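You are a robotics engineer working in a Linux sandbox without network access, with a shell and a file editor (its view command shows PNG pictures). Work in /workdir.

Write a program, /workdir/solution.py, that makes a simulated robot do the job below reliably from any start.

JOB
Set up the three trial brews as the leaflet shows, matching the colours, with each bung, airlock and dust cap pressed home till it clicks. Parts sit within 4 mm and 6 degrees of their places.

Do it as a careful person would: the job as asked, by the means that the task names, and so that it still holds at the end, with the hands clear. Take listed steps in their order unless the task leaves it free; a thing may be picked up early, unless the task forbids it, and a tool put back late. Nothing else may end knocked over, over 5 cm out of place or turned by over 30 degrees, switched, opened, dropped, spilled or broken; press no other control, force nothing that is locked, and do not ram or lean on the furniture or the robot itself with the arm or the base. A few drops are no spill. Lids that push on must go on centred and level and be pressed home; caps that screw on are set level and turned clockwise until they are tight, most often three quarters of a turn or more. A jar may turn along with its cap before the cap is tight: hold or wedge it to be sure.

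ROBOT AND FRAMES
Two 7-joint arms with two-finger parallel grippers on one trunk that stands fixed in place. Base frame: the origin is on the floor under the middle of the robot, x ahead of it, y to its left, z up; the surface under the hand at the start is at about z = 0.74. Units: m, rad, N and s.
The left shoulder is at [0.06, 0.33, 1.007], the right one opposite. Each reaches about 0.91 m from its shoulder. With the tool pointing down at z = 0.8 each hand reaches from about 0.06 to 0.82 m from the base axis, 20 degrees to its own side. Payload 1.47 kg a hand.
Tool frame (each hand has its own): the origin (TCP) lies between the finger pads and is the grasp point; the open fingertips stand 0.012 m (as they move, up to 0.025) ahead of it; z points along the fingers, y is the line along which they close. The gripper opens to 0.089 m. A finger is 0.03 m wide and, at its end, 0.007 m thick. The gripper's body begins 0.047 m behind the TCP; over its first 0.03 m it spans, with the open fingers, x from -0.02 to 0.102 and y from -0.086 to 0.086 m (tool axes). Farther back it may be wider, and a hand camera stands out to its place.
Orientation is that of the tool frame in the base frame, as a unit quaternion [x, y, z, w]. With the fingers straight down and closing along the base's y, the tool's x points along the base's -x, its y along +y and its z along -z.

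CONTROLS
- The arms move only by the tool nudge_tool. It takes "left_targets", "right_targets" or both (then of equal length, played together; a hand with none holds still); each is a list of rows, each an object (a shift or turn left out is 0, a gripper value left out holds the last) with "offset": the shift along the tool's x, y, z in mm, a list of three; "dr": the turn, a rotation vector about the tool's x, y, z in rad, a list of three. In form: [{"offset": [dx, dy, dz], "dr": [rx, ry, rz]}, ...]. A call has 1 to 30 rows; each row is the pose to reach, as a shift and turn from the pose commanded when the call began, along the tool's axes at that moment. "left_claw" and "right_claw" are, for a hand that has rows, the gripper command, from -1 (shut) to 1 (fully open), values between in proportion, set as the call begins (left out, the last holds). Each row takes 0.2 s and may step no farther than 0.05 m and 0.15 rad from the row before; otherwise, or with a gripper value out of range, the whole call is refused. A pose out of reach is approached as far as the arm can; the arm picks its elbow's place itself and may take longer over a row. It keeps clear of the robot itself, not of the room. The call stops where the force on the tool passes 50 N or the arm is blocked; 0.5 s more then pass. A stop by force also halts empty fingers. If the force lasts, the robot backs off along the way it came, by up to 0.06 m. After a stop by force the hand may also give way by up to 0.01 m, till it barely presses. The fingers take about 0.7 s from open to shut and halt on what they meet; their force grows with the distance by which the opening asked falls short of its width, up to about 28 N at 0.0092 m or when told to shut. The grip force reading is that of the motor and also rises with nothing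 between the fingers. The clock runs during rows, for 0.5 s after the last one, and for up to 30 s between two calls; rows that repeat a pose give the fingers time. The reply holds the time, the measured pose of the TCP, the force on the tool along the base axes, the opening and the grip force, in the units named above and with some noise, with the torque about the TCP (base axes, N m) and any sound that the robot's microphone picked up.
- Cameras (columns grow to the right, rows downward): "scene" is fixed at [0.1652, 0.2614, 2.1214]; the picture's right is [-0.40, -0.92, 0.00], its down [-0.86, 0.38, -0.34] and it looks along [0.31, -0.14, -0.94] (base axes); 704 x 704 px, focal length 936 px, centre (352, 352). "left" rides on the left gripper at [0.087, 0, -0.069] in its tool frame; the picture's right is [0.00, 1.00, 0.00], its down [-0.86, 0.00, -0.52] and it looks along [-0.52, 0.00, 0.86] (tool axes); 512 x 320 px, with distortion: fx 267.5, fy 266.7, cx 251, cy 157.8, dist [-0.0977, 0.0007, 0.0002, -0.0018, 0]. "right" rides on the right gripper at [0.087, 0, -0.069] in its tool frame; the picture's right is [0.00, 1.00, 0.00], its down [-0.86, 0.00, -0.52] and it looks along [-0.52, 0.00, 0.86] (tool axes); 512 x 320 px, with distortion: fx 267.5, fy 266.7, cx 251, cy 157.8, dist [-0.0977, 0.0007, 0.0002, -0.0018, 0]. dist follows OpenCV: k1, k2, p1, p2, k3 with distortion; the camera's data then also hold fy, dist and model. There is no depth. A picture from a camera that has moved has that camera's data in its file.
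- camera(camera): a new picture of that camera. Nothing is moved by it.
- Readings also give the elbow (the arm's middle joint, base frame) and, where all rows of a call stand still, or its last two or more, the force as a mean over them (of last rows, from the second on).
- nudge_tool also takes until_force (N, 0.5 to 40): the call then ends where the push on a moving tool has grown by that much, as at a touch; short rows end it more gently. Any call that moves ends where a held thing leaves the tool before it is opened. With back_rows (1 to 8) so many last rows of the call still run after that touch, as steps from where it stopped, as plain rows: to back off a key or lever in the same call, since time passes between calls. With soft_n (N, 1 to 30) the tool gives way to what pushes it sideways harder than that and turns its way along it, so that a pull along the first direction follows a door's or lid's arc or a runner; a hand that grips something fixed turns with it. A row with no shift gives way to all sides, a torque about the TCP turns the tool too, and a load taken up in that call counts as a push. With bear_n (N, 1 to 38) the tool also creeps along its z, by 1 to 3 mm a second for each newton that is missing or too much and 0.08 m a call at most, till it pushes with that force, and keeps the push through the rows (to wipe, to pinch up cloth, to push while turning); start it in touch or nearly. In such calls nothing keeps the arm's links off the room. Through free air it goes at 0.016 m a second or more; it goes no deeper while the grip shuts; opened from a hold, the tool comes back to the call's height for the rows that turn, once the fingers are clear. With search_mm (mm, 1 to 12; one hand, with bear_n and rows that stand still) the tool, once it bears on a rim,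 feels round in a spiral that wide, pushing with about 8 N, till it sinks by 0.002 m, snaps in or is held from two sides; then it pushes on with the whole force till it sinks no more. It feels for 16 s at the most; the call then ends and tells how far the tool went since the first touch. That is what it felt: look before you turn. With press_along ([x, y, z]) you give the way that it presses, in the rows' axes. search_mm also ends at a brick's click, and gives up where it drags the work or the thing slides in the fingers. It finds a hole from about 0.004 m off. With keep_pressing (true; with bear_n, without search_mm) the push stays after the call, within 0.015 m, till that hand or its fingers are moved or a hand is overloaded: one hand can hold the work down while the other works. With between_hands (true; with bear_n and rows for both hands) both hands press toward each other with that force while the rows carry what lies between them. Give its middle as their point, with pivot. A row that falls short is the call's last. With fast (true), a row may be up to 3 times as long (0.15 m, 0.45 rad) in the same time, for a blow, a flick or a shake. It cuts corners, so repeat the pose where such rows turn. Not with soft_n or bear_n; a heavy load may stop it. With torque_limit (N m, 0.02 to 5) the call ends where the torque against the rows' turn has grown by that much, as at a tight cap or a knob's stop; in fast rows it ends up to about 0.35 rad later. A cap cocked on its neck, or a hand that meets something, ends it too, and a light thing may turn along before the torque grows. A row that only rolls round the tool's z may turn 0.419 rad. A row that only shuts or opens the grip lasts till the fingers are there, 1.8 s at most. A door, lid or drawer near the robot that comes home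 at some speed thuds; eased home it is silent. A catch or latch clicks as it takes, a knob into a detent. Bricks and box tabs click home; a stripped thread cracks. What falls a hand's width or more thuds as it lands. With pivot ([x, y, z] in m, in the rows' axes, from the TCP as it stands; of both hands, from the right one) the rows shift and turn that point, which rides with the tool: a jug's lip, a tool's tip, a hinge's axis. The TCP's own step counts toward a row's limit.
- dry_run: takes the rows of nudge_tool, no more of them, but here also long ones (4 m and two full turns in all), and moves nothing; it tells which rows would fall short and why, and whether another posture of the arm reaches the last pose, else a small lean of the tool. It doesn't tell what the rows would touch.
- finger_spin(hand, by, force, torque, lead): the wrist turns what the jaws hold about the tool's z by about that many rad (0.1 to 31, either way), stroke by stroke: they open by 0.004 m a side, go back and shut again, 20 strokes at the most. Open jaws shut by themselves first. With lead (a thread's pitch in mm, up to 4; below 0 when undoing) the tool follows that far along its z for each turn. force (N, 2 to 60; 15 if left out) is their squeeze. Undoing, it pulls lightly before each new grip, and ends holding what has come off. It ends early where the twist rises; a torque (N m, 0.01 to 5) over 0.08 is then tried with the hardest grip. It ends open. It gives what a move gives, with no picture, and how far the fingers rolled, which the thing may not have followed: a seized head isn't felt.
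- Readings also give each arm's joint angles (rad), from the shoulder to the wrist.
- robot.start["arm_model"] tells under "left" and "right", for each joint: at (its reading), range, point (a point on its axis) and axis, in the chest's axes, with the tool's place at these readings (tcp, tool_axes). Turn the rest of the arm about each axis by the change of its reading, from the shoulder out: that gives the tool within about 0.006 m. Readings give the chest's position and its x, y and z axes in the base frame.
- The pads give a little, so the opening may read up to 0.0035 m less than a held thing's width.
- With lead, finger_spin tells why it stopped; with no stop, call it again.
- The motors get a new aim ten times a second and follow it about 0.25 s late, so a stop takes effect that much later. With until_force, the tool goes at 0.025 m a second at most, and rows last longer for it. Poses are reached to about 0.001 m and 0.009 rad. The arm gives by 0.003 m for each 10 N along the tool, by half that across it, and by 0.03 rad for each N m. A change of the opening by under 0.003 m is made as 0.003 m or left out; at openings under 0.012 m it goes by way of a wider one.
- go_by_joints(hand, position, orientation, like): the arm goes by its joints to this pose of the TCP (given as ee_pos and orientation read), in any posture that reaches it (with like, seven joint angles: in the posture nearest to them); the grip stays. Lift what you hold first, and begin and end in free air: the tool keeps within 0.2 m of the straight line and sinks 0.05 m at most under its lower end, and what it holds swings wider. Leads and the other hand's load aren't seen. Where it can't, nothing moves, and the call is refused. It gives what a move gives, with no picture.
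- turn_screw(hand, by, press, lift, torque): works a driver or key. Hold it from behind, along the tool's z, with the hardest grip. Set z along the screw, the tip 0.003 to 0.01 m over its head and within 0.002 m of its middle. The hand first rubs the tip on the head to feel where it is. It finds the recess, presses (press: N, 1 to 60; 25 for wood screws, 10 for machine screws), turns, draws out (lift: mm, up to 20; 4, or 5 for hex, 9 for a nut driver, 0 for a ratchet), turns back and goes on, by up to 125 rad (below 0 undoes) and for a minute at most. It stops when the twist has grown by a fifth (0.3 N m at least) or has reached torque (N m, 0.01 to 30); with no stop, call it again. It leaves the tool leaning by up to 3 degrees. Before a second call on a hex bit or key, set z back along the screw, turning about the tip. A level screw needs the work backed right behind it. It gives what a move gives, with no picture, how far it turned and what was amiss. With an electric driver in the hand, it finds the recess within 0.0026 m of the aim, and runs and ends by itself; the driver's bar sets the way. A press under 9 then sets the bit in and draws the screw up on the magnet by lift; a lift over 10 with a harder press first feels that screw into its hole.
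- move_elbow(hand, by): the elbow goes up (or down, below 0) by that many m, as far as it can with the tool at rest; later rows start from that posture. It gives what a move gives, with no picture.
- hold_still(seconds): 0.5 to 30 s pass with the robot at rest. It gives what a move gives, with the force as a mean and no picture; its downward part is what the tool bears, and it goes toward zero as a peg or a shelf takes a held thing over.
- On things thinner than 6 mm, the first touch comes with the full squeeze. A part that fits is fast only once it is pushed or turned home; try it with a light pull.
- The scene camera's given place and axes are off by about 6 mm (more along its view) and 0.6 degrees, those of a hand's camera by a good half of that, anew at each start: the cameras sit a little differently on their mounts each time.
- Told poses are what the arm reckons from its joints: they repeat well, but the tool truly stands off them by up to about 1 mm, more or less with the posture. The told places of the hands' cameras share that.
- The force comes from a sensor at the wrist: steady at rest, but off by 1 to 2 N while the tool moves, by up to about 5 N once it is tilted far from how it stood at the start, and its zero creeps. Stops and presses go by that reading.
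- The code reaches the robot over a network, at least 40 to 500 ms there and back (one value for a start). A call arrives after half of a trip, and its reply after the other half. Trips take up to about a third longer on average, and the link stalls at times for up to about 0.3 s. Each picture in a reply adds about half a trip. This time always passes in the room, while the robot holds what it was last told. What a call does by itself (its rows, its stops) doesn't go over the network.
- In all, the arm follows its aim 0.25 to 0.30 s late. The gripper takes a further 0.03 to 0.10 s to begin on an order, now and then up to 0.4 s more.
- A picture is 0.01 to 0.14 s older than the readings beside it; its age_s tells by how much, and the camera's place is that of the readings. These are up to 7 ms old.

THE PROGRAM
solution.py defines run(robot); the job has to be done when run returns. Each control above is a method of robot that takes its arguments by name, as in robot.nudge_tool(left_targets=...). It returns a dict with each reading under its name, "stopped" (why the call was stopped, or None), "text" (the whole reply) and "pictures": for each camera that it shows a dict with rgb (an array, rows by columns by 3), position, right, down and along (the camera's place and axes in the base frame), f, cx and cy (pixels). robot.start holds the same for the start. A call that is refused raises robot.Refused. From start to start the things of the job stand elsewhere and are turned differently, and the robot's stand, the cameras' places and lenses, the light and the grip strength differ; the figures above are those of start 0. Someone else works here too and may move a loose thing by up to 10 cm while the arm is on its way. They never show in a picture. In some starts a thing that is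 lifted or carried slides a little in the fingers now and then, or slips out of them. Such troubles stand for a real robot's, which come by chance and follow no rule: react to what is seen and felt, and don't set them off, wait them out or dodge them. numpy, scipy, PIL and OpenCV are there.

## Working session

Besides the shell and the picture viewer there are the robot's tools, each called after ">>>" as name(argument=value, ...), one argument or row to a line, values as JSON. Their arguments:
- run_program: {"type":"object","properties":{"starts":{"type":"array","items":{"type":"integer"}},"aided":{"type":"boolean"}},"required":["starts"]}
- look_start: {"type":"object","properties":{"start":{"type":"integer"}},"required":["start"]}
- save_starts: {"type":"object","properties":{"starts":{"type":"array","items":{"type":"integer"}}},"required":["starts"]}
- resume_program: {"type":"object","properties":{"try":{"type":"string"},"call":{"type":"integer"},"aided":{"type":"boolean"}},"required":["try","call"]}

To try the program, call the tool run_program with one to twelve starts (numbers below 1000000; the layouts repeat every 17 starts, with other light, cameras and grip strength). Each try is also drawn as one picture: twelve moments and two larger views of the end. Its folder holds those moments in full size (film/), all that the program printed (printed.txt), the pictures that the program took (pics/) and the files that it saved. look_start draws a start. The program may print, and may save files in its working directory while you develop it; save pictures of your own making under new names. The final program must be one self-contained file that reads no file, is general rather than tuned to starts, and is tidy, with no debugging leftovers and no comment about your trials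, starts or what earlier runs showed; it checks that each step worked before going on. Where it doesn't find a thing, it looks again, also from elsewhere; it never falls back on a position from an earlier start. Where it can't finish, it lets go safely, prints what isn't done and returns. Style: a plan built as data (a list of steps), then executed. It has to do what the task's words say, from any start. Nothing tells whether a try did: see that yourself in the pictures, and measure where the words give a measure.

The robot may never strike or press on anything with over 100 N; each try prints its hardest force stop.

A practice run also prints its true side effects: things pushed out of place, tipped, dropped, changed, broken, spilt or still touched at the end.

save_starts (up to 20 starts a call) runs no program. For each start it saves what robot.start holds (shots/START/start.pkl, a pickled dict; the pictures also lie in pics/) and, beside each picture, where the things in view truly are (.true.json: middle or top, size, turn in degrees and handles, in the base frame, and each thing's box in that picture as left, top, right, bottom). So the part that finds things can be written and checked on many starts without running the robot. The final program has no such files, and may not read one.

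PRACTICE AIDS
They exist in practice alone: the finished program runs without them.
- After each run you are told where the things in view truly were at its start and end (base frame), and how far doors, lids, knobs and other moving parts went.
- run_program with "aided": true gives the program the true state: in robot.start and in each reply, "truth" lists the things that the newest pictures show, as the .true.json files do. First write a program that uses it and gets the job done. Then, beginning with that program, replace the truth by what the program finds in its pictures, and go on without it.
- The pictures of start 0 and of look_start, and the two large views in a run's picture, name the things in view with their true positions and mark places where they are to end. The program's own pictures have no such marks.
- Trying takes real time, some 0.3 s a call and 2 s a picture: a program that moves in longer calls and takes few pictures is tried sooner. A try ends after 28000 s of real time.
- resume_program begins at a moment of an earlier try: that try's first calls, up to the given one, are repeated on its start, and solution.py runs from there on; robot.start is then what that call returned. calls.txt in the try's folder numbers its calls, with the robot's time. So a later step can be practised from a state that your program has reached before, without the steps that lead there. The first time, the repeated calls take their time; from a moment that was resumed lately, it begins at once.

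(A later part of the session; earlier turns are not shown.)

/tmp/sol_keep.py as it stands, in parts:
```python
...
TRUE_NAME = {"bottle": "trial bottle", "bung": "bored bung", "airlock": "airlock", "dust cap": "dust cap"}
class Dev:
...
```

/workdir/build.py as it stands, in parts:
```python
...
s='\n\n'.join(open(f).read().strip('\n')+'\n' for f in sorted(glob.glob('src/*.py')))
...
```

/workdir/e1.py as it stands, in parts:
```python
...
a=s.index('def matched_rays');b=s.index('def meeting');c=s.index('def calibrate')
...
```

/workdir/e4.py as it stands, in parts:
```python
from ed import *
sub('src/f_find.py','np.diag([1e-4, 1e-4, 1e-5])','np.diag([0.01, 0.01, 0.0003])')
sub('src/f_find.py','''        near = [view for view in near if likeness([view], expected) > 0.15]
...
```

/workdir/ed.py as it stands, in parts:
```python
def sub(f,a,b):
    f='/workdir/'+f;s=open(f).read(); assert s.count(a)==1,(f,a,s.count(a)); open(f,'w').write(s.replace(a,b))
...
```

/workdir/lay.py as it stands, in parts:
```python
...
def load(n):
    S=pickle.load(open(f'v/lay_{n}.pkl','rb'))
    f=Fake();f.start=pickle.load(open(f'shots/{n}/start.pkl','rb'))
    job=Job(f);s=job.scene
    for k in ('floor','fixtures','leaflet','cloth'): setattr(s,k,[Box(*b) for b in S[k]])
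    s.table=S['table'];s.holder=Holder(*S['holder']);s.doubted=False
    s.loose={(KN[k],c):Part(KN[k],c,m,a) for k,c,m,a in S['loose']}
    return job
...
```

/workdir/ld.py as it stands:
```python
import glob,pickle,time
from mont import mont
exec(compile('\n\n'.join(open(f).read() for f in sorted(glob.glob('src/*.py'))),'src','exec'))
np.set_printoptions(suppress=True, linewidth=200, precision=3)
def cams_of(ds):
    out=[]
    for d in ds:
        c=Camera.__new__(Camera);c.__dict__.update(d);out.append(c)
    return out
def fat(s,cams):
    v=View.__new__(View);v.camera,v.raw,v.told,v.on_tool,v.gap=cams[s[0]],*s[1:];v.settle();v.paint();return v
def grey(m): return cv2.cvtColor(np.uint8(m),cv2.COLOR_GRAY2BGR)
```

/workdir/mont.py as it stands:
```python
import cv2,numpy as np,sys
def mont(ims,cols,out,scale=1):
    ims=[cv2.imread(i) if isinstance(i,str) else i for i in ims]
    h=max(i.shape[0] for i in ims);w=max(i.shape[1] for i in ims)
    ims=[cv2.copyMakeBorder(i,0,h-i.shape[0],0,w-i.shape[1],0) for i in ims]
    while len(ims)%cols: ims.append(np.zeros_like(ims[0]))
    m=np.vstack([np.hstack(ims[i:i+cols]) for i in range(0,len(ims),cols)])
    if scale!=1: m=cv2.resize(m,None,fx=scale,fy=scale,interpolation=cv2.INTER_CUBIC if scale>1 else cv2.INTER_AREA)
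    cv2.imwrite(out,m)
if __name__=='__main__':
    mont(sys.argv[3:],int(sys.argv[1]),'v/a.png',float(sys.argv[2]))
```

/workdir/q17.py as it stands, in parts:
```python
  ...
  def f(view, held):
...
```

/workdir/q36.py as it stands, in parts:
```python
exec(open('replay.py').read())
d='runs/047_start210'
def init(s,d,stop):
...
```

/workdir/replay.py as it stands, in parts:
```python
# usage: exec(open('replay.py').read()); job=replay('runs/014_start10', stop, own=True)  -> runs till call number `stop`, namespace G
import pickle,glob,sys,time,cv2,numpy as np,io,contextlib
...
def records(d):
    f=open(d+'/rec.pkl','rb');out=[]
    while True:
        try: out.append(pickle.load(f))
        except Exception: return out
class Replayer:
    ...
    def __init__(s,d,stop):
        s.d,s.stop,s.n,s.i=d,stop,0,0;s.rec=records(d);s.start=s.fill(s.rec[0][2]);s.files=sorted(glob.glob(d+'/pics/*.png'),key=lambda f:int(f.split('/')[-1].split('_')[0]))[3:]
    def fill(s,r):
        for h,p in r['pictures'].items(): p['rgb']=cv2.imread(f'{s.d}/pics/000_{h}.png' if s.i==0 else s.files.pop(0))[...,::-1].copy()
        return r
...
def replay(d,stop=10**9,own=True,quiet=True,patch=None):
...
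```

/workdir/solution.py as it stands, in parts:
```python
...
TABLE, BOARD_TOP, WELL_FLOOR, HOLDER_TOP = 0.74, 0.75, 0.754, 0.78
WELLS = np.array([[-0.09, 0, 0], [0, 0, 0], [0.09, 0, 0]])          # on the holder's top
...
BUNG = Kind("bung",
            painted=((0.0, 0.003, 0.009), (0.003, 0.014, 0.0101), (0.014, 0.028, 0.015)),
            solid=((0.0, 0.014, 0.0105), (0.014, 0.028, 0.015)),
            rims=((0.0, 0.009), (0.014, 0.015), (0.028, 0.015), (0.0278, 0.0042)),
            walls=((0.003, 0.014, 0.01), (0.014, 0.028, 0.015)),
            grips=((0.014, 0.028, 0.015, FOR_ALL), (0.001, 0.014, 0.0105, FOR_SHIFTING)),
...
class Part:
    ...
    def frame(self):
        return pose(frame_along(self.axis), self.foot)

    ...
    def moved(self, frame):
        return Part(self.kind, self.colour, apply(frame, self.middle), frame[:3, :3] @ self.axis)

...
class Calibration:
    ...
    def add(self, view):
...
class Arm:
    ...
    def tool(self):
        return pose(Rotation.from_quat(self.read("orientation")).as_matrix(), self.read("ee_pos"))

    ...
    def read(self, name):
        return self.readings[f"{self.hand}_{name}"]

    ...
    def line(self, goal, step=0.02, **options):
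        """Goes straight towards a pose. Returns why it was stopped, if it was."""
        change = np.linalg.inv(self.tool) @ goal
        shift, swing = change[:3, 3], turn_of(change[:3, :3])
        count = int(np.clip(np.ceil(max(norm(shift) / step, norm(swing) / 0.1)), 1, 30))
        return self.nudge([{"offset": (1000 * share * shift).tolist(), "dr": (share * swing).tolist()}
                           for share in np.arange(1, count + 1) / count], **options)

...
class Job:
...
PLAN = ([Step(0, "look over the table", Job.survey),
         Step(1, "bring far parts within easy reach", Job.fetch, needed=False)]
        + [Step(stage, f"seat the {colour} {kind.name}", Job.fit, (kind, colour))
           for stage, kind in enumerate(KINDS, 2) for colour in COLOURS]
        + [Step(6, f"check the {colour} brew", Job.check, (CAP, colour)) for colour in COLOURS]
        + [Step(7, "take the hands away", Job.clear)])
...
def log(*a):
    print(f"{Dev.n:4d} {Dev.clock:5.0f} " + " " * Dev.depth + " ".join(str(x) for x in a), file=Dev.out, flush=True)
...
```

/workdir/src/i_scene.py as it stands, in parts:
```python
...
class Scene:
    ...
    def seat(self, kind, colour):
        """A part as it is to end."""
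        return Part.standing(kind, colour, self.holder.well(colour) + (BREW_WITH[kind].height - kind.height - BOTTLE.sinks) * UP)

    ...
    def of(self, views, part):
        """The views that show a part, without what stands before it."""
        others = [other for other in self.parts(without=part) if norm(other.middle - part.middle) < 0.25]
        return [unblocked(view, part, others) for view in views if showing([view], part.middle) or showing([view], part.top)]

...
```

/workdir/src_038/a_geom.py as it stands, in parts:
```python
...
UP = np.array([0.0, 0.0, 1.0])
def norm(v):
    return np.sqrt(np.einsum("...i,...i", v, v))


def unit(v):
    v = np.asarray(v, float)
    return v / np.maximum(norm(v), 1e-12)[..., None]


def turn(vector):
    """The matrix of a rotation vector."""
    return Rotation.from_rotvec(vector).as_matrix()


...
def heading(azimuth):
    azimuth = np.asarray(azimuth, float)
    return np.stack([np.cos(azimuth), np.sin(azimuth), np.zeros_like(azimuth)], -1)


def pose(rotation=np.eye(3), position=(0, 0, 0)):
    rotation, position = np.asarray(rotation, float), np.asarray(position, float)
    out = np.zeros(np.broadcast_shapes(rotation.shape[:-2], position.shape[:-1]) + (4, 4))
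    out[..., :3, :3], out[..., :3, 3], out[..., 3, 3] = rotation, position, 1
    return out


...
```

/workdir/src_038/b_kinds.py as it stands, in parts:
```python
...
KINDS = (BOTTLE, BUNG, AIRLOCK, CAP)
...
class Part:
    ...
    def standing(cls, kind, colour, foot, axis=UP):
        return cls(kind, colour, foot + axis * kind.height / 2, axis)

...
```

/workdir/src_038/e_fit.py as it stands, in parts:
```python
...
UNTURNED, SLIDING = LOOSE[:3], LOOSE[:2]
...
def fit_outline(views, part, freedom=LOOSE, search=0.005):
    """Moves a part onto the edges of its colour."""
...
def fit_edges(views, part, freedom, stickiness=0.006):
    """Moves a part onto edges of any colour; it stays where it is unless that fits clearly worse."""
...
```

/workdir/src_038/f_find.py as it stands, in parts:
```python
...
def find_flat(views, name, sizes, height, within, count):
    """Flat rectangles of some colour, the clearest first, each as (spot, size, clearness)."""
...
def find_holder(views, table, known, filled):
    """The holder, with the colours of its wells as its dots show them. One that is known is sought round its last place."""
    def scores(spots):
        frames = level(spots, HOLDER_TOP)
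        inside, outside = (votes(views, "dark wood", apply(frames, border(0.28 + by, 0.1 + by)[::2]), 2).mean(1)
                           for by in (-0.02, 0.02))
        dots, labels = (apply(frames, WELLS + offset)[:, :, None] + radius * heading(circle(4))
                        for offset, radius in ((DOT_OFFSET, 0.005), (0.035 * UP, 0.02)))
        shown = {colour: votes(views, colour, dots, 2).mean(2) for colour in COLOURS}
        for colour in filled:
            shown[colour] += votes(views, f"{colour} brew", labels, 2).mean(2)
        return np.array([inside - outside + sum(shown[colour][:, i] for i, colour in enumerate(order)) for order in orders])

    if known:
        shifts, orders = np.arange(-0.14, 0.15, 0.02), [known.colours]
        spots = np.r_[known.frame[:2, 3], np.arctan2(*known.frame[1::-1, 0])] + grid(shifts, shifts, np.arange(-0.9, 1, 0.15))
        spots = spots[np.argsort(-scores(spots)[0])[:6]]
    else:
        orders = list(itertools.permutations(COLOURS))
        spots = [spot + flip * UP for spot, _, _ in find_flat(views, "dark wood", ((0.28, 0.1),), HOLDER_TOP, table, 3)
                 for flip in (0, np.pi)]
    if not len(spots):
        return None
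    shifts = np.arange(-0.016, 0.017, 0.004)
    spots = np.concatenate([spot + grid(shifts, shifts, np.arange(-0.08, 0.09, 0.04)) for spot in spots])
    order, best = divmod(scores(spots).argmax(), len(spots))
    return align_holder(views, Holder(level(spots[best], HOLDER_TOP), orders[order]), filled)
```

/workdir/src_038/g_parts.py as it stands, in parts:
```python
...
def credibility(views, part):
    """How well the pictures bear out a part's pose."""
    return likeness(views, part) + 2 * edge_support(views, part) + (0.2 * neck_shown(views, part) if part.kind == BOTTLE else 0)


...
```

```bash
cd /workdir && cat ed.py && grep -n "def heading" -A4 src/a_geom.py && python3 - <<'EOF'
from ed import sub
sub('src/f_find.py','''        spots = [spot + flip * UP for spot, _, _ in find_flat(views, "dark wood", ((0.28, 0.1),), HOLDER_TOP, table, 3)
                 for flip in (0, np.pi)]''','''        spots = [spot + slide * heading(spot[2]) + flip * UP
                 for spot, _, _ in find_flat(views, "dark wood", ((0.28, 0.1),), HOLDER_TOP, table, 3)
                 for slide in WELLS[:, 0] for flip in (0, np.pi)]''')
EOF
cat > exp8_tail.py <<'EOF'

PLAN[:] = [step for step in PLAN if step.stage in (0, 2, 3, 7)]
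_push, SPOILT = Job.push, set()
def push(s, arm, seated, force):
    if arm.held and arm.held.kind == BUNG and arm.held.colour not in SPOILT:
        SPOILT.add(arm.held.colour)
        bung = arm.held.moved(arm.tool)
        angle = (0.2, 0.3, 0.42)[len(SPOILT) - 1]
        way = np.cross(UP, unit((arm.tool[:3, 2] * (1, 1, 0)) + 0.2 * heading(s.random.uniform(0, 6.28))))
        swing = turn(angle * unit(way))
        goal = pose(swing @ arm.tool[:3, :3], bung.foot + swing @ (arm.tool[:3, 3] - bung.foot) + 0.001 * UP)
        log("SPOIL", angle, arm.line(goal))
    return _push(s, arm, seated, force)
Job.push = push
EOF
python3 build.py dev && cat exp8_tail.py >> solution.py
cat > q37.py <<'EOF'
exec(open('replay.py').read())
d='runs/047_start210'
def init(s,d,stop):
    s.d,s.stop,s.n,s.i=d,stop,0,1;s.rec=records(d)
    s.files=sorted(glob.glob(d+'/pics/*.png'),key=lambda f:int(f.split('/')[-1].split('_')[0]))
    s.start=s.fill(s.rec[0][2]);s.i=0
Replayer.__init__=init
def patch():
    G=globals();G['run']=G['dev_run']
    exec(open('src/f_find.py').read(),G)
t=time.time();job=replay(d,82,patch=patch,quiet=False);print(job.scene.holder.frame[:3,3],job.scene.holder.colours,time.time()-t)
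EOF
python3 q37.py
```

```text
def sub(f,a,b):
    f='/workdir/'+f;s=open(f).read(); assert s.count(a)==1,(f,a,s.count(a)); open(f,'w').write(s.replace(a,b))
def cut(f,a,b,new):
    "replace from the start of a up to the start of b"
    f='/workdir/'+f;s=open(f).read(); assert s.count(a)==1,(f,a); i=s.index(a);j=s.index(b,i+1) if b else len(s); open(f,'w').write(s[:i]+new+s[j:])
56:def heading(azimuth):
57-    azimuth = np.asarray(azimuth, float)
58-    return np.stack([np.cos(azimuth), np.sin(azimuth), np.zeros_like(azimuth)], -1)
59-
60-
2355 lines
   0   477 survey 
  81   566  = solve 12 views [[-0.9, 1.7, -0.7, -2.7, 4.0, -3.6], [1.0, 2.4, -3.0, 0.5, 8.8, -2.1]]
  81   566 = survey missing [] cam [[-0.9, 1.7, -0.7, -2.7, 4.0, -3.6], [1.0, 2.4, -3.0, 0.5, 8.8, -2.1]]
  81   566 press blue bung
  81   566  = reach_top ['r fam(0.0,) c0.1(h0.0) lean0 az0 op22', 'l fam(0.0,) c0.1(h0.0) lean0 az0 op22', 'r fam(0.262,) c1.0(h0.8) lean15 az45 op22']
[0.495 0.052 0.78 ] ('red', 'yellow', 'blue') 25.58546209335327
```

>>> run_program(
  starts=[210,5,10,15],
  aided=true,
)

```text
start 210: the program ran to its end; ended at 855 s after 682 calls; force stops 0; side effects: none; picture: runs/048_start210/film.png
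truly, at the start (base frame, m): bottle holder middle [0.497, 0.052, 0.76], turned -139.0 degrees; trial bottle middle [0.697, 0.32, 0.817], turned 24.0 degrees; trial bottle middle [0.551, 0.251, 0.817], turned -94.0 degrees; trial bottle middle [0.436, 0.383, 0.769], turned -101.0 degrees; bored bung middle [0.529, -0.359, 0.764], turned 12.0 degrees; airlock middle [0.695, -0.198, 0.788], turned -87.0 degrees; dust cap middle [0.606, -0.271, 0.756], turned -120.0 degrees; bored bung middle [0.521, -0.177, 0.764], turned -175.0 degrees; airlock middle [0.751, -0.267, 0.775], turned -70.0 degrees; dust cap middle [0.623, -0.346, 0.756], turned -87.0 degrees; bored bung middle [0.69, -0.133, 0.755], turned 3.0 degrees; airlock middle [0.703, -0.341, 0.788], turned -87.0 degrees; dust cap middle [0.596, -0.169, 0.756], turned -92.0 degrees; airlock board middle [0.624, -0.274, 0.756], turned -87.0 degrees
truly, at the end (base frame, m): bottle holder middle [0.496, 0.052, 0.76], turned -139.0 degrees; trial bottle middle [0.564, 0.11, 0.821], turned 28.0 degrees; trial bottle middle [0.496, 0.052, 0.821], turned -123.0 degrees; trial bottle middle [0.427, -0.008, 0.821], turned 159.0 degrees; bored bung middle [0.564, 0.11, 0.889], turned 47.0 degrees; airlock middle [0.695, -0.198, 0.788], turned -87.0 degrees; dust cap middle [0.606, -0.271, 0.756], turned -120.0 degrees; bored bung middle [0.496, 0.052, 0.889], turned -176.0 degrees; airlock middle [0.751, -0.267, 0.775], turned -70.0 degrees; dust cap middle [0.624, -0.346, 0.756], turned -87.0 degrees; bored bung middle [0.427, -0.008, 0.889], turned 58.0 degrees; airlock middle [0.703, -0.341, 0.788], turned -87.0 degrees; dust cap middle [0.596, -0.169, 0.756], turned -92.0 degrees
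Setback in trying to seat the blue bottle: there is no way to look at the blue bottle

start 5: the program ran to its end; ended at 657 s after 569 calls; force stops 0; side effects: none; picture: runs/048_start5/film.png
truly, at the start (base frame, m): bottle holder middle [0.617, -0.102, 0.76], turned 103.0 degrees; trial bottle middle [0.599, 0.279, 0.817], turned 8.0 degrees; trial bottle middle [0.578, 0.115, 0.817], turned -165.0 degrees; trial bottle middle [0.473, 0.238, 0.817], turned 174.0 degrees; bored bung middle [0.473, -0.487, 0.764], turned -119.0 degrees; airlock middle [0.723, -0.335, 0.755], turned -3.0 degrees; dust cap middle [0.571, -0.395, 0.756], turned -91.0 degrees; bored bung middle [0.468, -0.313, 0.764], turned 36.0 degrees; airlock middle [0.651, -0.397, 0.788], turned -91.0 degrees; dust cap middle [0.538, -0.483, 0.756], turned -134.0 degrees; bored bung middle [0.514, -0.378, 0.764], turned 149.0 degrees; airlock middle [0.646, -0.538, 0.755], turned -84.0 degrees; dust cap middle [0.575, -0.291, 0.756], turned 97.0 degrees; bottle board middle [0.545, 0.191, 0.745], turned -97.0 degrees; airlock board middle [0.576, -0.395, 0.756], turned -91.0 degrees
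truly, at the end (base frame, m): bottle holder middle [0.617, -0.101, 0.76], turned 103.0 degrees; trial bottle middle [0.638, -0.188, 0.821], turned -8.0 degrees; trial bottle middle [0.618, -0.101, 0.821], turned 167.0 degrees; trial bottle middle [0.597, -0.013, 0.821], turned 146.0 degrees; bored bung middle [0.638, -0.188, 0.889], turned -47.0 degrees; airlock middle [0.723, -0.335, 0.755], turned -3.0 degrees; dust cap middle [0.571, -0.395, 0.756], turned -91.0 degrees; bored bung middle [0.618, -0.101, 0.889], turned 56.0 degrees; airlock middle [0.651, -0.397, 0.788], turned -91.0 degrees; dust cap middle [0.538, -0.483, 0.756], turned -134.0 degrees; bored bung middle [0.597, -0.013, 0.889], turned -177.0 degrees; airlock middle [0.646, -0.538, 0.755], turned -84.0 degrees; dust cap middle [0.575, -0.291, 0.756], turned 97.0 degrees
Setback in trying to seat the yellow bung: the yellow bung has not clicked

start 10: the program ran to its end; ended at 938 s after 680 calls; force stops 0; side effects: none; picture: runs/048_start10/film.png
truly, at the start (base frame, m): bottle holder middle [0.554, -0.097, 0.76], turned -43.0 degrees; trial bottle middle [0.704, 0.166, 0.817], turned 92.0 degrees; trial bottle middle [0.553, 0.119, 0.817], turned 160.0 degrees; trial bottle middle [0.58, 0.22, 0.817], turned 76.0 degrees; bored bung middle [0.543, -0.511, 0.764], turned 27.0 degrees; airlock middle [0.455, -0.41, 0.755], turned -38.0 degrees; dust cap middle [0.639, -0.356, 0.756], turned 96.0 degrees; bored bung middle [0.571, -0.367, 0.764], turned 3.0 degrees; airlock middle [0.703, -0.41, 0.788], turned -90.0 degrees; dust cap middle [0.653, -0.487, 0.756], turned 171.0 degrees; bored bung middle [0.562, -0.438, 0.764], turned 6.0 degrees; airlock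 middle [0.773, -0.48, 0.755], turned 0.0 degrees; dust cap middle [0.636, -0.294, 0.754], turned -144.0 degrees; airlock board middle [0.628, -0.41, 0.756], turned -90.0 degrees; bottle board middle [0.633, 0.207, 0.745], turned -83.0 degrees
truly, at the end (base frame, m): bottle holder middle [0.554, -0.097, 0.76], turned -43.0 degrees; trial bottle middle [0.487, -0.036, 0.821], turned 75.0 degrees; trial bottle middle [0.554, -0.097, 0.821], turned -8.0 degrees; trial bottle middle [0.62, -0.158, 0.821], turned 58.0 degrees; bored bung middle [0.487, -0.036, 0.889], turned 98.0 degrees; airlock middle [0.455, -0.41, 0.755], turned -38.0 degrees; dust cap middle [0.639, -0.356, 0.756], turned 96.0 degrees; bored bung middle [0.554, -0.097, 0.889], turned 22.0 degrees; airlock middle [0.703, -0.41, 0.788], turned -90.0 degrees; dust cap middle [0.653, -0.487, 0.756], turned 171.0 degrees; bored bung middle [0.62, -0.158, 0.889], turned 41.0 degrees; airlock middle [0.773, -0.48, 0.755], turned 0.0 degrees; dust cap middle [0.636, -0.294, 0.754], turned -144.0 degrees
Setback in trying to seat the yellow bottle: the yellow bottle slipped out of the fingers
Setback in trying to seat the blue bung: the blue bung has not clicked

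start 15: the program ran to its end; ended at 595 s after 496 calls; force stops 0; side effects: none; picture: runs/048_start15/film.png
truly, at the start (base frame, m): bottle holder middle [0.587, 0.041, 0.76], turned 173.0 degrees; trial bottle middle [0.6, 0.258, 0.817], turned -90.0 degrees; trial bottle middle [0.526, 0.181, 0.817], turned -25.0 degrees; trial bottle middle [0.477, 0.3, 0.817], turned 180.0 degrees; bored bung middle [0.467, -0.341, 0.764], turned 115.0 degrees; airlock middle [0.688, -0.102, 0.754], turned -93.0 degrees; dust cap middle [0.535, -0.314, 0.756], turned 79.0 degrees; bored bung middle [0.465, -0.194, 0.764], turned 21.0 degrees; airlock middle [0.459, -0.259, 0.765], turned 22.0 degrees; dust cap middle [0.488, -0.409, 0.754], turned -177.0 degrees; bored bung middle [0.555, -0.379, 0.764], turned 3.0 degrees; airlock middle [0.721, -0.401, 0.755], turned 178.0 degrees; dust cap middle [0.566, -0.247, 0.756], turned 36.0 degrees; bottle board middle [0.534, 0.267, 0.745], turned -116.0 degrees; airlock board middle [0.555, -0.298, 0.756], turned -94.0 degrees
truly, at the end (base frame, m): bottle holder middle [0.588, 0.041, 0.76], turned 173.0 degrees; trial bottle middle [0.678, 0.03, 0.821], turned -90.0 degrees; trial bottle middle [0.588, 0.041, 0.821], turned -26.0 degrees; trial bottle middle [0.499, 0.052, 0.821], turned 134.0 degrees; bored bung middle [0.678, 0.03, 0.889], turned 86.0 degrees; airlock middle [0.688, -0.102, 0.754], turned -93.0 degrees; dust cap middle [0.535, -0.314, 0.756], turned 79.0 degrees; bored bung middle [0.588, 0.041, 0.889], turned 5.0 degrees; airlock middle [0.463, -0.26, 0.764], turned -25.0 degrees; dust cap middle [0.488, -0.409, 0.754], turned -177.0 degrees; bored bung middle [0.501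, 0.056, 0.897], turned 32.0 degrees; airlock middle [0.721, -0.401, 0.755], turned 178.0 degrees; dust cap middle [0.566, -0.247, 0.756], turned 36.0 degrees
```

```bash
cd /workdir; for s in 210 5 10 15; do echo == $s; grep -n -A22 "SPOIL" runs/048_start$s/log.txt | grep -v "look_past\|replan\|solve\|prepare\|take gap\|probe\|fit_brew" | cut -c1-190 | awk '!seen[$0]++' | head -48; done
```

```text
== 210
61: 440   579  SPOIL 0.2 
62- 449   586  = push off [-4.8, 4.2, -1.6] F [-0.4, -0.6, 6.8] clicked False
64- 453   590 press blue bung
65- 453   590  = reach_top ['l fam(0.0,) c0.1(h0.0) lean0 az0 op22', 'r fam(0.0,) c0.2(h0.0) lean0 az0 op22', 'l fam(0.262,) c1.0(h0.8) lean15 az-45 op22']
67- 473   613  = examine blue bung at [0.426, -0.007, 0.892] lean 8.5 az 138 | ERR [0.1, -0.4, -1.2] tilt 9
68- 485   627  !  snap
69- 486   628  = push off [2.0, -2.3, 0.8] F [0.5, -0.5, 3.6] clicked True
70- 487   630 place red bung
80: 533   687  SPOIL 0.3 
81- 544   696  = push off [4.0, 11.7, -3.4] F [0.3, -0.9, 6.3] clicked False
83- 550   702 press red bung
84- 550   702  = reach_top ['l fam(0.0,) c0.1(h0.0) lean0 az0 op22', 'r fam(0.0,) c0.9(h0.0) lean0 az0 op22', 'r fam(0.262,) c1.0(h0.8) lean15 az60 op22']
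86- 571   727  = examine red bung at [0.564, 0.115, 0.896] lean 13.3 az 63 | ERR [-0.5, 0.5, -1.3] tilt 21
87- 589   747  !  snap
88- 590   749  ! stopped in row 2 (left hand): the held thing left the tool; the commanded pose is now the measured one 
89- 590   749  = push off [-1.1, -3.8, 0.4] F [-0.8, 0.3, -0.2] clicked True
90- 591   750 place yellow bung
100: 634   804  SPOIL 0.42 
101- 644   813  = push off [-16.7, 2.0, -1.8] F [2.3, -0.7, 7.2] clicked False
103- 648   817 press yellow bung
104- 648   817  = reach_top ['r fam(0.0,) c0.1(h0.0) lean0 az0 op22', 'l fam(0.0,) c0.1(h0.0) lean0 az0 op22', 'r fam(0.262,) c0.9(h0.8) lean15 az60 op22']
106- 662   831  = examine yellow bung at [0.494, 0.052, 0.897] lean 17.3 az 158 | ERR [1.2, -1.3, 0.2] tilt 20
107- 677   848  !  snap
108- 678   849  = push off [2.9, -0.9, 1.5] F [1.7, -0.9, 5.1] clicked True
109- 682   855 END cpu 101 MB 275
== 5
41: 264   329  SPOIL 0.2 
42- 275   338  = push off [1.3, 7.6, -6.2] F [0.8, -1.0, 5.5] clicked False
44- 279   342 press red bung
45- 279   342  = reach_top ['r fam(0.0,) c0.1(h0.0) lean0 az0 op22', 'r fam(0.262,) c0.9(h0.8) lean15 az-45 op22', 'r fam(0.524,) c1.5(h1.3) lean30 az-60 op22']
47- 296   359  = examine red bung at [0.639, -0.188, 0.893] lean 4.1 az 13 | ERR [0.8, 0.4, 1.3] tilt 5
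48- 310   376  !  snap
49- 311   377  = push off [0.0, -0.4, 2.1] F [0.0, -0.5, 3.4] clicked True
50- 312   378 place yellow bung
60: 355   428  SPOIL 0.3 
61- 365   436  = push off [-1.4, 10.4, -4.5] F [1.1, -2.0, 8.1] clicked False
63- 369   440 press yellow bung
64- 369   440  = reach_top ['r fam(0.0,) c0.0(h0.0) lean0 az0 op22', 'r fam(0.262,) c0.9(h0.8) lean15 az15 op22', 'l fam(0.262,) c1.2(h0.8) lean15 az-45 op22']
66- 383   454  = examine yellow bung at [0.617, -0.098, 0.898] lean 14.3 az 92 | ERR [1.2, 0.3, 1.2] tilt 17
67- 405   477  = push off [2.6, -2.3, 8.9] F [1.1, -1.9, 8.8] clicked False
68- 406   478  ! stopped in row 3 (right hand): the held thing left the tool; the commanded pose is now the measured one 
70- 421   495  = examine yellow bung at [0.618, -0.099, 0.897] lean 11.9 az 93 | ERR [0.6, 0.4, 0.8] tilt 16
71- 421   495  straighten yellow bung at [0.618, -0.099, 0.897] lean 11.9 az 93 | ERR [0.6, 0.4, 0.8] tilt 16
72- 421   495   = reach_top ['r fam(0.014, 0, 1) c0.5(h0.2) lean0 az0 op52', 'r fam(0.014, 0, 1) c0.5(h0.3) lean0 az0 op52', 'r fam(0.014, 0, -1) c0.7(h0.4) lean0 az0 op52']
73- 439   517   = push off [1.9, -0.6, -0.0] F [1.1, 0.8, 6.2] clicked False
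74- 441   520  TROUBLE in press : the yellow bung has not clicked
75- 441   520 recover 
76- 441   520 press yellow bung
77- 441   520  = reach_top ['r fam(0.0,) c0.0(h0.0) lean0 az0 op22', 'r fam(0.262,) c0.9(h0.8) lean15 az15 op22', 'l fam(0.262,) c1.2(h0.8) lean15 az-45 op22']
79- 455   533  = examine yellow bung at [0.619, -0.101, 0.893] lean 0.8 az 67 | ERR [1.5, 0.3, 0.6] tilt 2
80- 470   550  !  snap
81- 471   551  = push off [-0.1, -0.3, 2.3] F [1.9, -0.3, 4.2] clicked True
82- 472   552 place blue bung
--
92: 511   599  SPOIL 0.42 
93- 523   609  = push off [-12.7, -7.1, -4.1] F [2.3, 1.6, 7.6] clicked False
95- 527   613 press blue bung
96- 527   613  = reach_top ['r fam(0.0,) c0.1(h0.0) lean0 az0 op22', 'l fam(0.0,) c0.3(h0.0) lean0 az0 op22', 'r fam(0.262,) c0.9(h0.8) lean15 az45 op22']
98- 543   628  = examine blue bung at [0.594, -0.013, 0.898] lean 10.5 az -160 | ERR [0.3, 1.2, 1.1] tilt 18
99- 562   649  !  snap
100- 563   650  = push off [2.8, 0.5, 3.1] F [2.9, 0.1, 4.3] clicked True
101- 564   651  ! stopped in row 2 (right hand): the held thing left the tool; the commanded pose is now the measured one 
102- 569   657 END cpu 80 MB 306
== 10
55: 397   579  SPOIL 0.2 
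56- 407   589  = push off [-0.6, 9.8, -0.4] F [0.7, -0.4, 7.7] clicked False
58- 411   594 press red bung
59- 411   594  = reach_top ['r fam(0.0,) c0.0(h0.0) lean0 az0 op22', 'l fam(0.0,) c0.2(h0.0) lean0 az0 op22', 'r fam(0.262,) c0.9(h0.8) lean15 az0 op22']
61- 426   612  = examine red bung at [0.486, -0.035, 0.894] lean 7.3 az 93 | ERR [-1.2, -0.1, -0.0] tilt 8
62- 441   632  !  snap
63- 442   632  = push off [1.0, -1.4, 0.7] F [1.3, -0.4, 3.6] clicked True
64- 443   634 place yellow bung
74: 484   691  SPOIL 0.3 
75- 491   697  = push off [10.2, 6.0, 3.9] F [1.1, -0.8, 4.7] clicked False
77- 495   702 press yellow bung
78- 495   702  = reach_top ['r fam(0.0,) c0.1(h0.0) lean0 az0 op22', 'l fam(0.0,) c0.5(h0.0) lean0 az0 op22', 'r fam(0.262,) c1.0(h0.8) lean15 az45 op22']
80- 510   720  = examine yellow bung at [0.554, -0.096, 0.894] lean 9.2 az 21 | ERR [-1.0, 0.6, 0.9] tilt 12
81- 522   737  !  snap
82- 523   738  = push off [-1.1, -0.5, 1.0] F [-1.1, 0.4, 3.2] clicked True
83- 524   739 place blue bung
93: 564   794  SPOIL 0.42 
94- 573   803  = push off [-13.5, 7.0, 1.1] F [1.1, -0.6, 7.1] clicked False
96- 577   808 press blue bung
97- 577   808  = reach_top ['r fam(0.0,) c0.1(h0.0) lean0 az0 op22', 'r fam(0.262,) c0.9(h0.8) lean15 az-30 op22', 'r fam(0.524,) c1.4(h1.3) lean30 az-15 op22']
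99- 591   826  = examine blue bung at [0.613, -0.156, 0.897] lean 13.7 az 141 | ERR [-2.3, 0.1, -0.1] tilt 27
100- 610   850  = push off [1.6, 0.9, 9.0] F [-0.3, 0.0, 8.4] clicked False
101- 611   852  ! stopped in row 3 (right hand): the held thing left the tool; the commanded pose is now the measured one 
103- 625   868  = examine blue bung at [0.614, -0.157, 0.897] lean 18.0 az 140 | ERR [-2.3, 0.4, -0.6] tilt 24
104- 625   868  straighten blue bung at [0.614, -0.157, 0.897] lean 18.0 az 140 | ERR [-2.3, 0.4, -0.6] tilt 24
105- 625   868   = reach_top ['r fam(0.014, 0, 1) c0.5(h0.2) lean0 az0 op60', 'r fam(0.014, 0, 1) c0.6(h0.3) lean0 az0 op60', 'r fam(0.014, 0, -1) c0.7(h0.4) lean0 az0 op60']
106- 642   890   = push off [0.7, 0.6, -1.0] F [-1.1, 1.1, 8.3] clicked False
107- 644   894  TROUBLE in press : the blue bung has not clicked
108- 644   894 recover 
109- 644   894 press blue bung
110- 644   894  = reach_top ['r fam(0.0,) c0.1(h0.0) lean0 az0 op22', 'r fam(0.262,) c1.0(h0.8) lean15 az-75 op22', 'r fam(0.524,) c1.5(h1.3) lean30 az-75 op22']
112- 658   908  = examine blue bung at [0.616, -0.155, 0.898] lean 10.0 az 168 | ERR [-1.8, 2.0, -0.2] tilt 20
113- 673   928  !  snap
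114- 674   929  ! stopped in row 1 (right hand): the held thing left the tool; the commanded pose is now the measured one 
115- 674   929  = push off [3.1, -2.4, 1.1] F [0.6, 0.0, 0.1] clicked True
== 15
41: 262   333  SPOIL 0.2 
42- 269   339  !  snap
43- 270   340  = push off [5.7, 4.0, -1.0] F [-1.0, -0.6, 3.5] clicked True
44- 274   343 place yellow bung
54: 325   405  SPOIL 0.3 
55- 336   415  = push off [-4.7, -11.0, -5.7] F [1.8, 0.0, 6.7] clicked False
57- 340   419 press yellow bung
58- 340   419  = reach_top ['l fam(0.0,) c0.1(h0.0) lean0 az0 op22', 'r fam(0.0,) c0.4(h0.0) lean0 az0 op22', 'l fam(0.262,) c0.9(h0.8) lean15 az60 op22']
60- 353   432  = examine yellow bung at [0.585, 0.038, 0.895] lean 12.1 az -123 | ERR [-0.7, -0.6, -1.6] tilt 16
61- 369   450  !  snap
62- 370   451  = push off [1.7, 1.3, -0.2] F [1.6, 0.7, 4.5] clicked True
63- 371   452 place blue bung
73: 417   509  SPOIL 0.42 
74- 427   517  = push off [10.0, 13.9, -1.2] F [-0.6, -0.6, 10.9] clicked False
76- 433   524 press blue bung
77- 433   524  = reach_top ['l fam(0.0,) c0.1(h0.0) lean0 az0 op22', 'r fam(0.0,) c0.2(h0.0) lean0 az0 op22', 'l fam(0.262,) c1.0(h0.8) lean15 az-30 op22']
79- 454   548  = examine blue bung at [0.5, 0.055, 0.894] lean 9.2 az 68 | ERR [-0.5, 0.2, -2.8] tilt 24
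80- 475   572  = push off [-0.1, -0.6, 0.4] F [-1.2, -0.4, 7.1] clicked False
81- 476   574  ! stopped in row 3 (left hand): the held thing left the tool; the commanded pose is now the measured one 
83- 491   588  = examine blue bung at [0.5, 0.057, 0.89] lean 6.7 az 50 | ERR [-1.3, 1.1, -6.6] tilt 39
84- 496   595 END cpu 80 MB 289
```

```bash
cd /workdir && cat > q38.py <<'EOF'
import sys
exec(open('replay.py').read())
d=sys.argv[1];KEEP=[]
def thin(v,cams): return (cams.index(v.camera),v.raw,v.told,v.on_tool,v.gap,v.open.astype(np.uint8))
def patch():
    inner=Job.watch;ex=Job.examine;ST={}
    def watch(s,arm,views,kind,colour):
        r=inner(s,arm,views,kind,colour);ST['r']=r;return r
    def examine(s,arm,kind,colour):
        try: return ex(s,arm,kind,colour)
        finally:
            views,below=ST['r']
            if below:
                part=Part.standing(kind, colour, below.top - 0.7 * kind.sinks * below.axis, below.axis)
                cams=[a.camera for a in s.arms]
                t=min([t for t in Dev.fresh if t['name']==TRUE_NAME[kind.name]] or [dict(centre=np.zeros(3),tilt=-1)],key=lambda t:norm(part.middle-t['centre']))
                KEEP.append(dict(n=Dev.n,views=[thin(v,cams) for v in s.scene.of(views,part)],cams=[{k:x for k,x in c.__dict__.items()} for c in cams],kind=kind.name,colour=colour,top=below.top,axis=below.axis,truth=t,seat=s.scene.seat(kind,colour).middle))
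    Job.watch,Job.examine=watch,examine
job=replay(d,patch=patch)
pickle.dump(KEEP,open('v/exam_'+d.split('/')[1]+'.pkl','wb'));print(d,len(KEEP))
EOF
(python3 q38.py runs/048_start210; python3 q38.py runs/048_start5) > o0.txt 2>&1 &
(python3 q38.py runs/048_start10; python3 q38.py runs/048_start15) > o1.txt 2>&1; wait; tail -3 o0.txt o1.txt; ls runs/027_start34 runs/029_start112 | head -30
```

```text
runs/027_start34:
calls.log
calls.txt
film
film.png
log.txt
pics
printed.txt
rec.pkl
solution.py

runs/029_start112:
calls.log
calls.txt
film
film.png
log.txt
pics
printed.txt
rec.pkl
solution.pytail: option used in invalid context -- 3
```

```bash
cd /workdir && cat o0.txt o1.txt | cut -c1-200; (for s in 34 37; do python3 q38.py runs/027_start$s; done) > o0.txt 2>&1 &
cd /workdir; (for s in 35 40; do python3 q38.py runs/027_start$s; done) > o1.txt 2>&1; wait; cat o0.txt o1.txt | cut -c1-200; ls -la v/exam*
```

```text
runs/048_start210 3
runs/048_start5 5
runs/048_start10 5
runs/048_start15 3
runs/027_start34 3
runs/027_start37 3
runs/027_start35 4
runs/027_start40 4
-rw-r--r-- 1 agent agent 13769010 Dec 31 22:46 v/exam_027_start34.pkl
-rw-r--r-- 1 agent agent 15736981 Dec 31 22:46 v/exam_027_start35.pkl
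-rw-r--r-- 1 agent agent 13769010 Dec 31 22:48 v/exam_027_start37.pkl
-rw-r--r-- 1 agent agent 15736981 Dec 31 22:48 v/exam_027_start40.pkl
-rw-r--r-- 1 agent agent 17704926 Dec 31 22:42 v/exam_048_start10.pkl
-rw-r--r-- 1 agent agent 13769169 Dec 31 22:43 v/exam_048_start15.pkl
-rw-r--r-- 1 agent agent 13769316 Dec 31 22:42 v/exam_048_start210.pkl
-rw-r--r-- 1 agent agent 17704926 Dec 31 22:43 v/exam_048_start5.pkl
```

```bash
cd /workdir && cat > q39.py <<'EOF'
exec(open('ld.py').read())
K={k.name:k for k in KINDS}
def upper(near,kind,colour,top,axis):
    part = Part.standing(kind, colour, top - 0.7 * kind.sinks * axis, axis)
    straight = fit_edges(near, part, np.diag([0.0015, 0.0015, 0.004, 0.08, 0.08, 0.08])[:5])
    rocking = np.c_[np.eye(3)[:2] * 0.35*kind.height, np.eye(3)[:2]]
    cocked = fit_edges(near, part, np.vstack([0.05*SLIDING, 0.15 * UNTURNED[2:], 0.3 * rocking]),0.003)
    cocked2 = fit_edges(near, fit_outline(near,part,np.vstack([0.05*SLIDING, 0.15 * UNTURNED[2:], 0.3 * rocking])), np.diag([0.001, 0.001, 0.001, 0.08, 0.08, 0.08])[:5])
    return straight,cocked,cocked2
ims=[]
for f in sorted(glob.glob('v/exam_*.pkl')):
    for e in pickle.load(open(f,'rb')):
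        cams=cams_of(e['cams']);near=[]
        for s in e['views']:
            v=fat(s[:5],cams);v.open=s[5].astype(np.float32);near.append(v)
        fits=upper(near,K[e['kind']],e['colour'],e['top'],e['axis'])
        print(f[7:-4],e['n'],e['kind'][:4],'tilt',e['truth']['tilt'],'up %.1f'%(1000*(e['truth']['centre'][2]-e['seat'][2])),' | '.join('%4.1f %.2f %s'%(np.degrees(p.lean),credibility(near,p),np.round(1000*(p.middle-e['truth']['centre']),1)) for p in fits))
EOF
python3 q39.py
```

```text
027_start34 677 dust tilt 0 up -0.5  0.2 1.79 [-1.   0.   0.2] |  0.5 1.79 [-1.   0.   0.2] |  1.2 1.78 [-0.9  0.   0. ]
027_start34 689 dust tilt 0 up -0.5  0.8 1.68 [-0.2  0.   0. ] |  1.4 1.68 [-0.2  0.1 -0.1] |  1.4 1.67 [-0.3  0.2 -0.4]
027_start34 701 dust tilt 0 up -0.5  1.1 1.78 [-0.5 -0.5 -0.1] |  1.3 1.79 [-0.4 -0.6 -0.3] |  1.1 1.78 [-0.4 -0.8 -0.5]
027_start35 773 bung tilt 5 up 3.0  6.7 1.84 [-0.2 -0.1 -1. ] |  6.5 1.83 [-0.2  0.  -1.1] |  6.6 1.84 [-0.4 -0.  -0.6]
027_start35 1188 dust tilt 1 up -0.5  0.4 1.80 [-0.1 -0.4 -0.5] |  0.5 1.79 [-0.2 -0.4 -0.5] |  1.4 1.78 [-0.1 -0.5 -0.7]
027_start35 1199 dust tilt 0 up -0.5  1.6 1.62 [-0.3 -0.3 -0.4] |  1.7 1.62 [-0.3 -0.3 -0.5] |  2.1 1.62 [-0.2 -0.2 -0.5]
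027_start35 1210 dust tilt 0 up -0.5  0.8 1.77 [ 0.  -0.9 -0.6] |  0.8 1.77 [ 0.1 -0.9 -0.6] |  1.1 1.76 [ 0.  -0.9 -0.9]
027_start37 853 dust tilt 0 up -0.5  1.3 1.67 [ 0.2  0.4 -0.4] |  1.3 1.67 [ 0.2  0.3 -0.4] |  1.2 1.67 [ 0.2  0.3 -0.6]
027_start37 866 dust tilt 0 up -0.5  0.4 1.71 [ 0.9 -0.3  0.6] |  0.4 1.72 [ 1.  -0.4  0.6] |  1.7 1.71 [ 1.1 -0.4  0.3]
027_start37 876 dust tilt 0 up -0.5  0.3 1.83 [0.7 0.1 0.6] |  0.9 1.82 [0.7 0.1 0.6] |  1.5 1.81 [0.7 0.1 0.3]
027_start40 264 bung tilt 0 up 4.0  0.4 1.88 [ 0.   0.5 -1.4] |  0.5 1.87 [-0.   0.5 -1.3] |  1.1 1.87 [ 0.   0.5 -1. ]
027_start40 586 dust tilt 0 up -0.5  0.8 1.87 [ 0.6  0.5 -0. ] |  0.4 1.87 [0.6 0.6 0. ] |  0.7 1.86 [ 0.6  0.5 -0.2]
027_start40 597 dust tilt 0 up -0.5  0.8 1.73 [ 0.4  0.3 -0. ] |  0.7 1.73 [ 0.5  0.3 -0. ] |  0.8 1.73 [ 0.6  0.3 -0.1]
027_start40 608 dust tilt 0 up -0.5  0.4 1.74 [ 0.1 -0.9 -0.3] |  1.3 1.74 [ 0.1 -0.9 -0.5] |  0.7 1.73 [ 0.  -0.9 -0.5]
048_start10 426 bung tilt 8 up 5.0  7.3 1.74 [-1.2 -0.1 -0. ] |  7.2 1.74 [-1.1  0.   0. ] |  8.5 1.74 [-1.2 -0.1  0.2]
048_start10 510 bung tilt 12 up 4.0  9.2 1.51 [-1.   0.6  0.9] |  9.4 1.51 [-1.1  0.6  0.9] |  8.9 1.50 [-1.1  0.7  1. ]
048_start10 591 bung tilt 27 up 8.0 13.7 1.26 [-2.3  0.1 -0.1] | 25.7 1.76 [-1.   0.2  0.7] | 26.5 1.78 [-0.9  0.2  1.2]
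048_start10 625 bung tilt 24 up 9.0 18.0 1.57 [-2.3  0.4 -0.6] | 23.0 1.73 [-1.9  0.1 -0.1] | 22.8 1.75 [-1.7  0.5  0.1]
048_start10 658 bung tilt 20 up 9.0 10.0 1.40 [-1.8  2.  -0.2] | 19.0 1.73 [-1.1  1.   0.6] | 19.1 1.73 [-1.3  0.6  0.9]
048_start15 353 bung tilt 16 up 8.0 12.1 1.66 [-0.7 -0.6 -1.6] | 14.6 1.70 [-0.9  0.1 -1.5] | 15.7 1.69 [-0.7  0.3 -1.1]
048_start15 454 bung tilt 24 up 8.0  9.2 1.26 [-0.5  0.2 -2.8] | 20.1 1.72 [-0.7  0.5 -1.6] | 23.1 1.77 [-1.3 -0.1 -1.4]
048_start15 491 bung tilt 39 up 8.0  6.7 1.00 [-1.3  1.1 -6.6] | 14.0 0.88 [-1.  -0.4 -9.6] | 33.8 1.54 [-0.7 -0.1 -1.9]
048_start210 473 bung tilt 9 up 4.0  8.5 1.80 [ 0.1 -0.4 -1.2] |  7.9 1.79 [-0.  -0.3 -1.2] |  7.9 1.79 [-0.  -0.4 -0.8]
048_start210 571 bung tilt 21 up 8.0 13.3 1.55 [-0.5  0.5 -1.3] | 19.2 1.77 [-0.  -0.4 -0.9] | 19.5 1.78 [-0.4 -0.4 -0.6]
048_start210 662 bung tilt 20 up 8.0 17.3 1.60 [ 1.2 -1.3  0.2] | 18.6 1.68 [ 1.6 -0.5  0.1] | 19.8 1.68 [ 1.7 -0.6  0.6]
048_start5 296 bung tilt 5 up 3.0  4.1 1.58 [0.8 0.4 1.3] |  4.7 1.59 [0.8 0.3 1.3] |  4.3 1.59 [0.8 0.2 1.3]
048_start5 383 bung tilt 17 up 8.0 14.3 1.53 [1.2 0.3 1.2] | 15.4 1.57 [1.8 0.4 1.3] | 17.4 1.55 [2.2 0.1 1.7]
048_start5 421 bung tilt 16 up 7.0 11.9 1.49 [0.6 0.4 0.8] | 15.1 1.58 [ 1.6 -0.1  1. ] | 16.3 1.56 [2.  0.1 1.5]
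048_start5 455 bung tilt 2 up 3.0  0.8 1.54 [1.5 0.3 0.6] |  1.8 1.53 [1.4 0.4 0.4] |  1.8 1.52 [1.9 0.6 1. ]
048_start5 543 bung tilt 18 up 8.0 10.5 1.37 [0.3 1.2 1.1] | 18.5 1.54 [1.6 1.7 1.7] | 18.4 1.54 [1.7 1.4 1.8]
```

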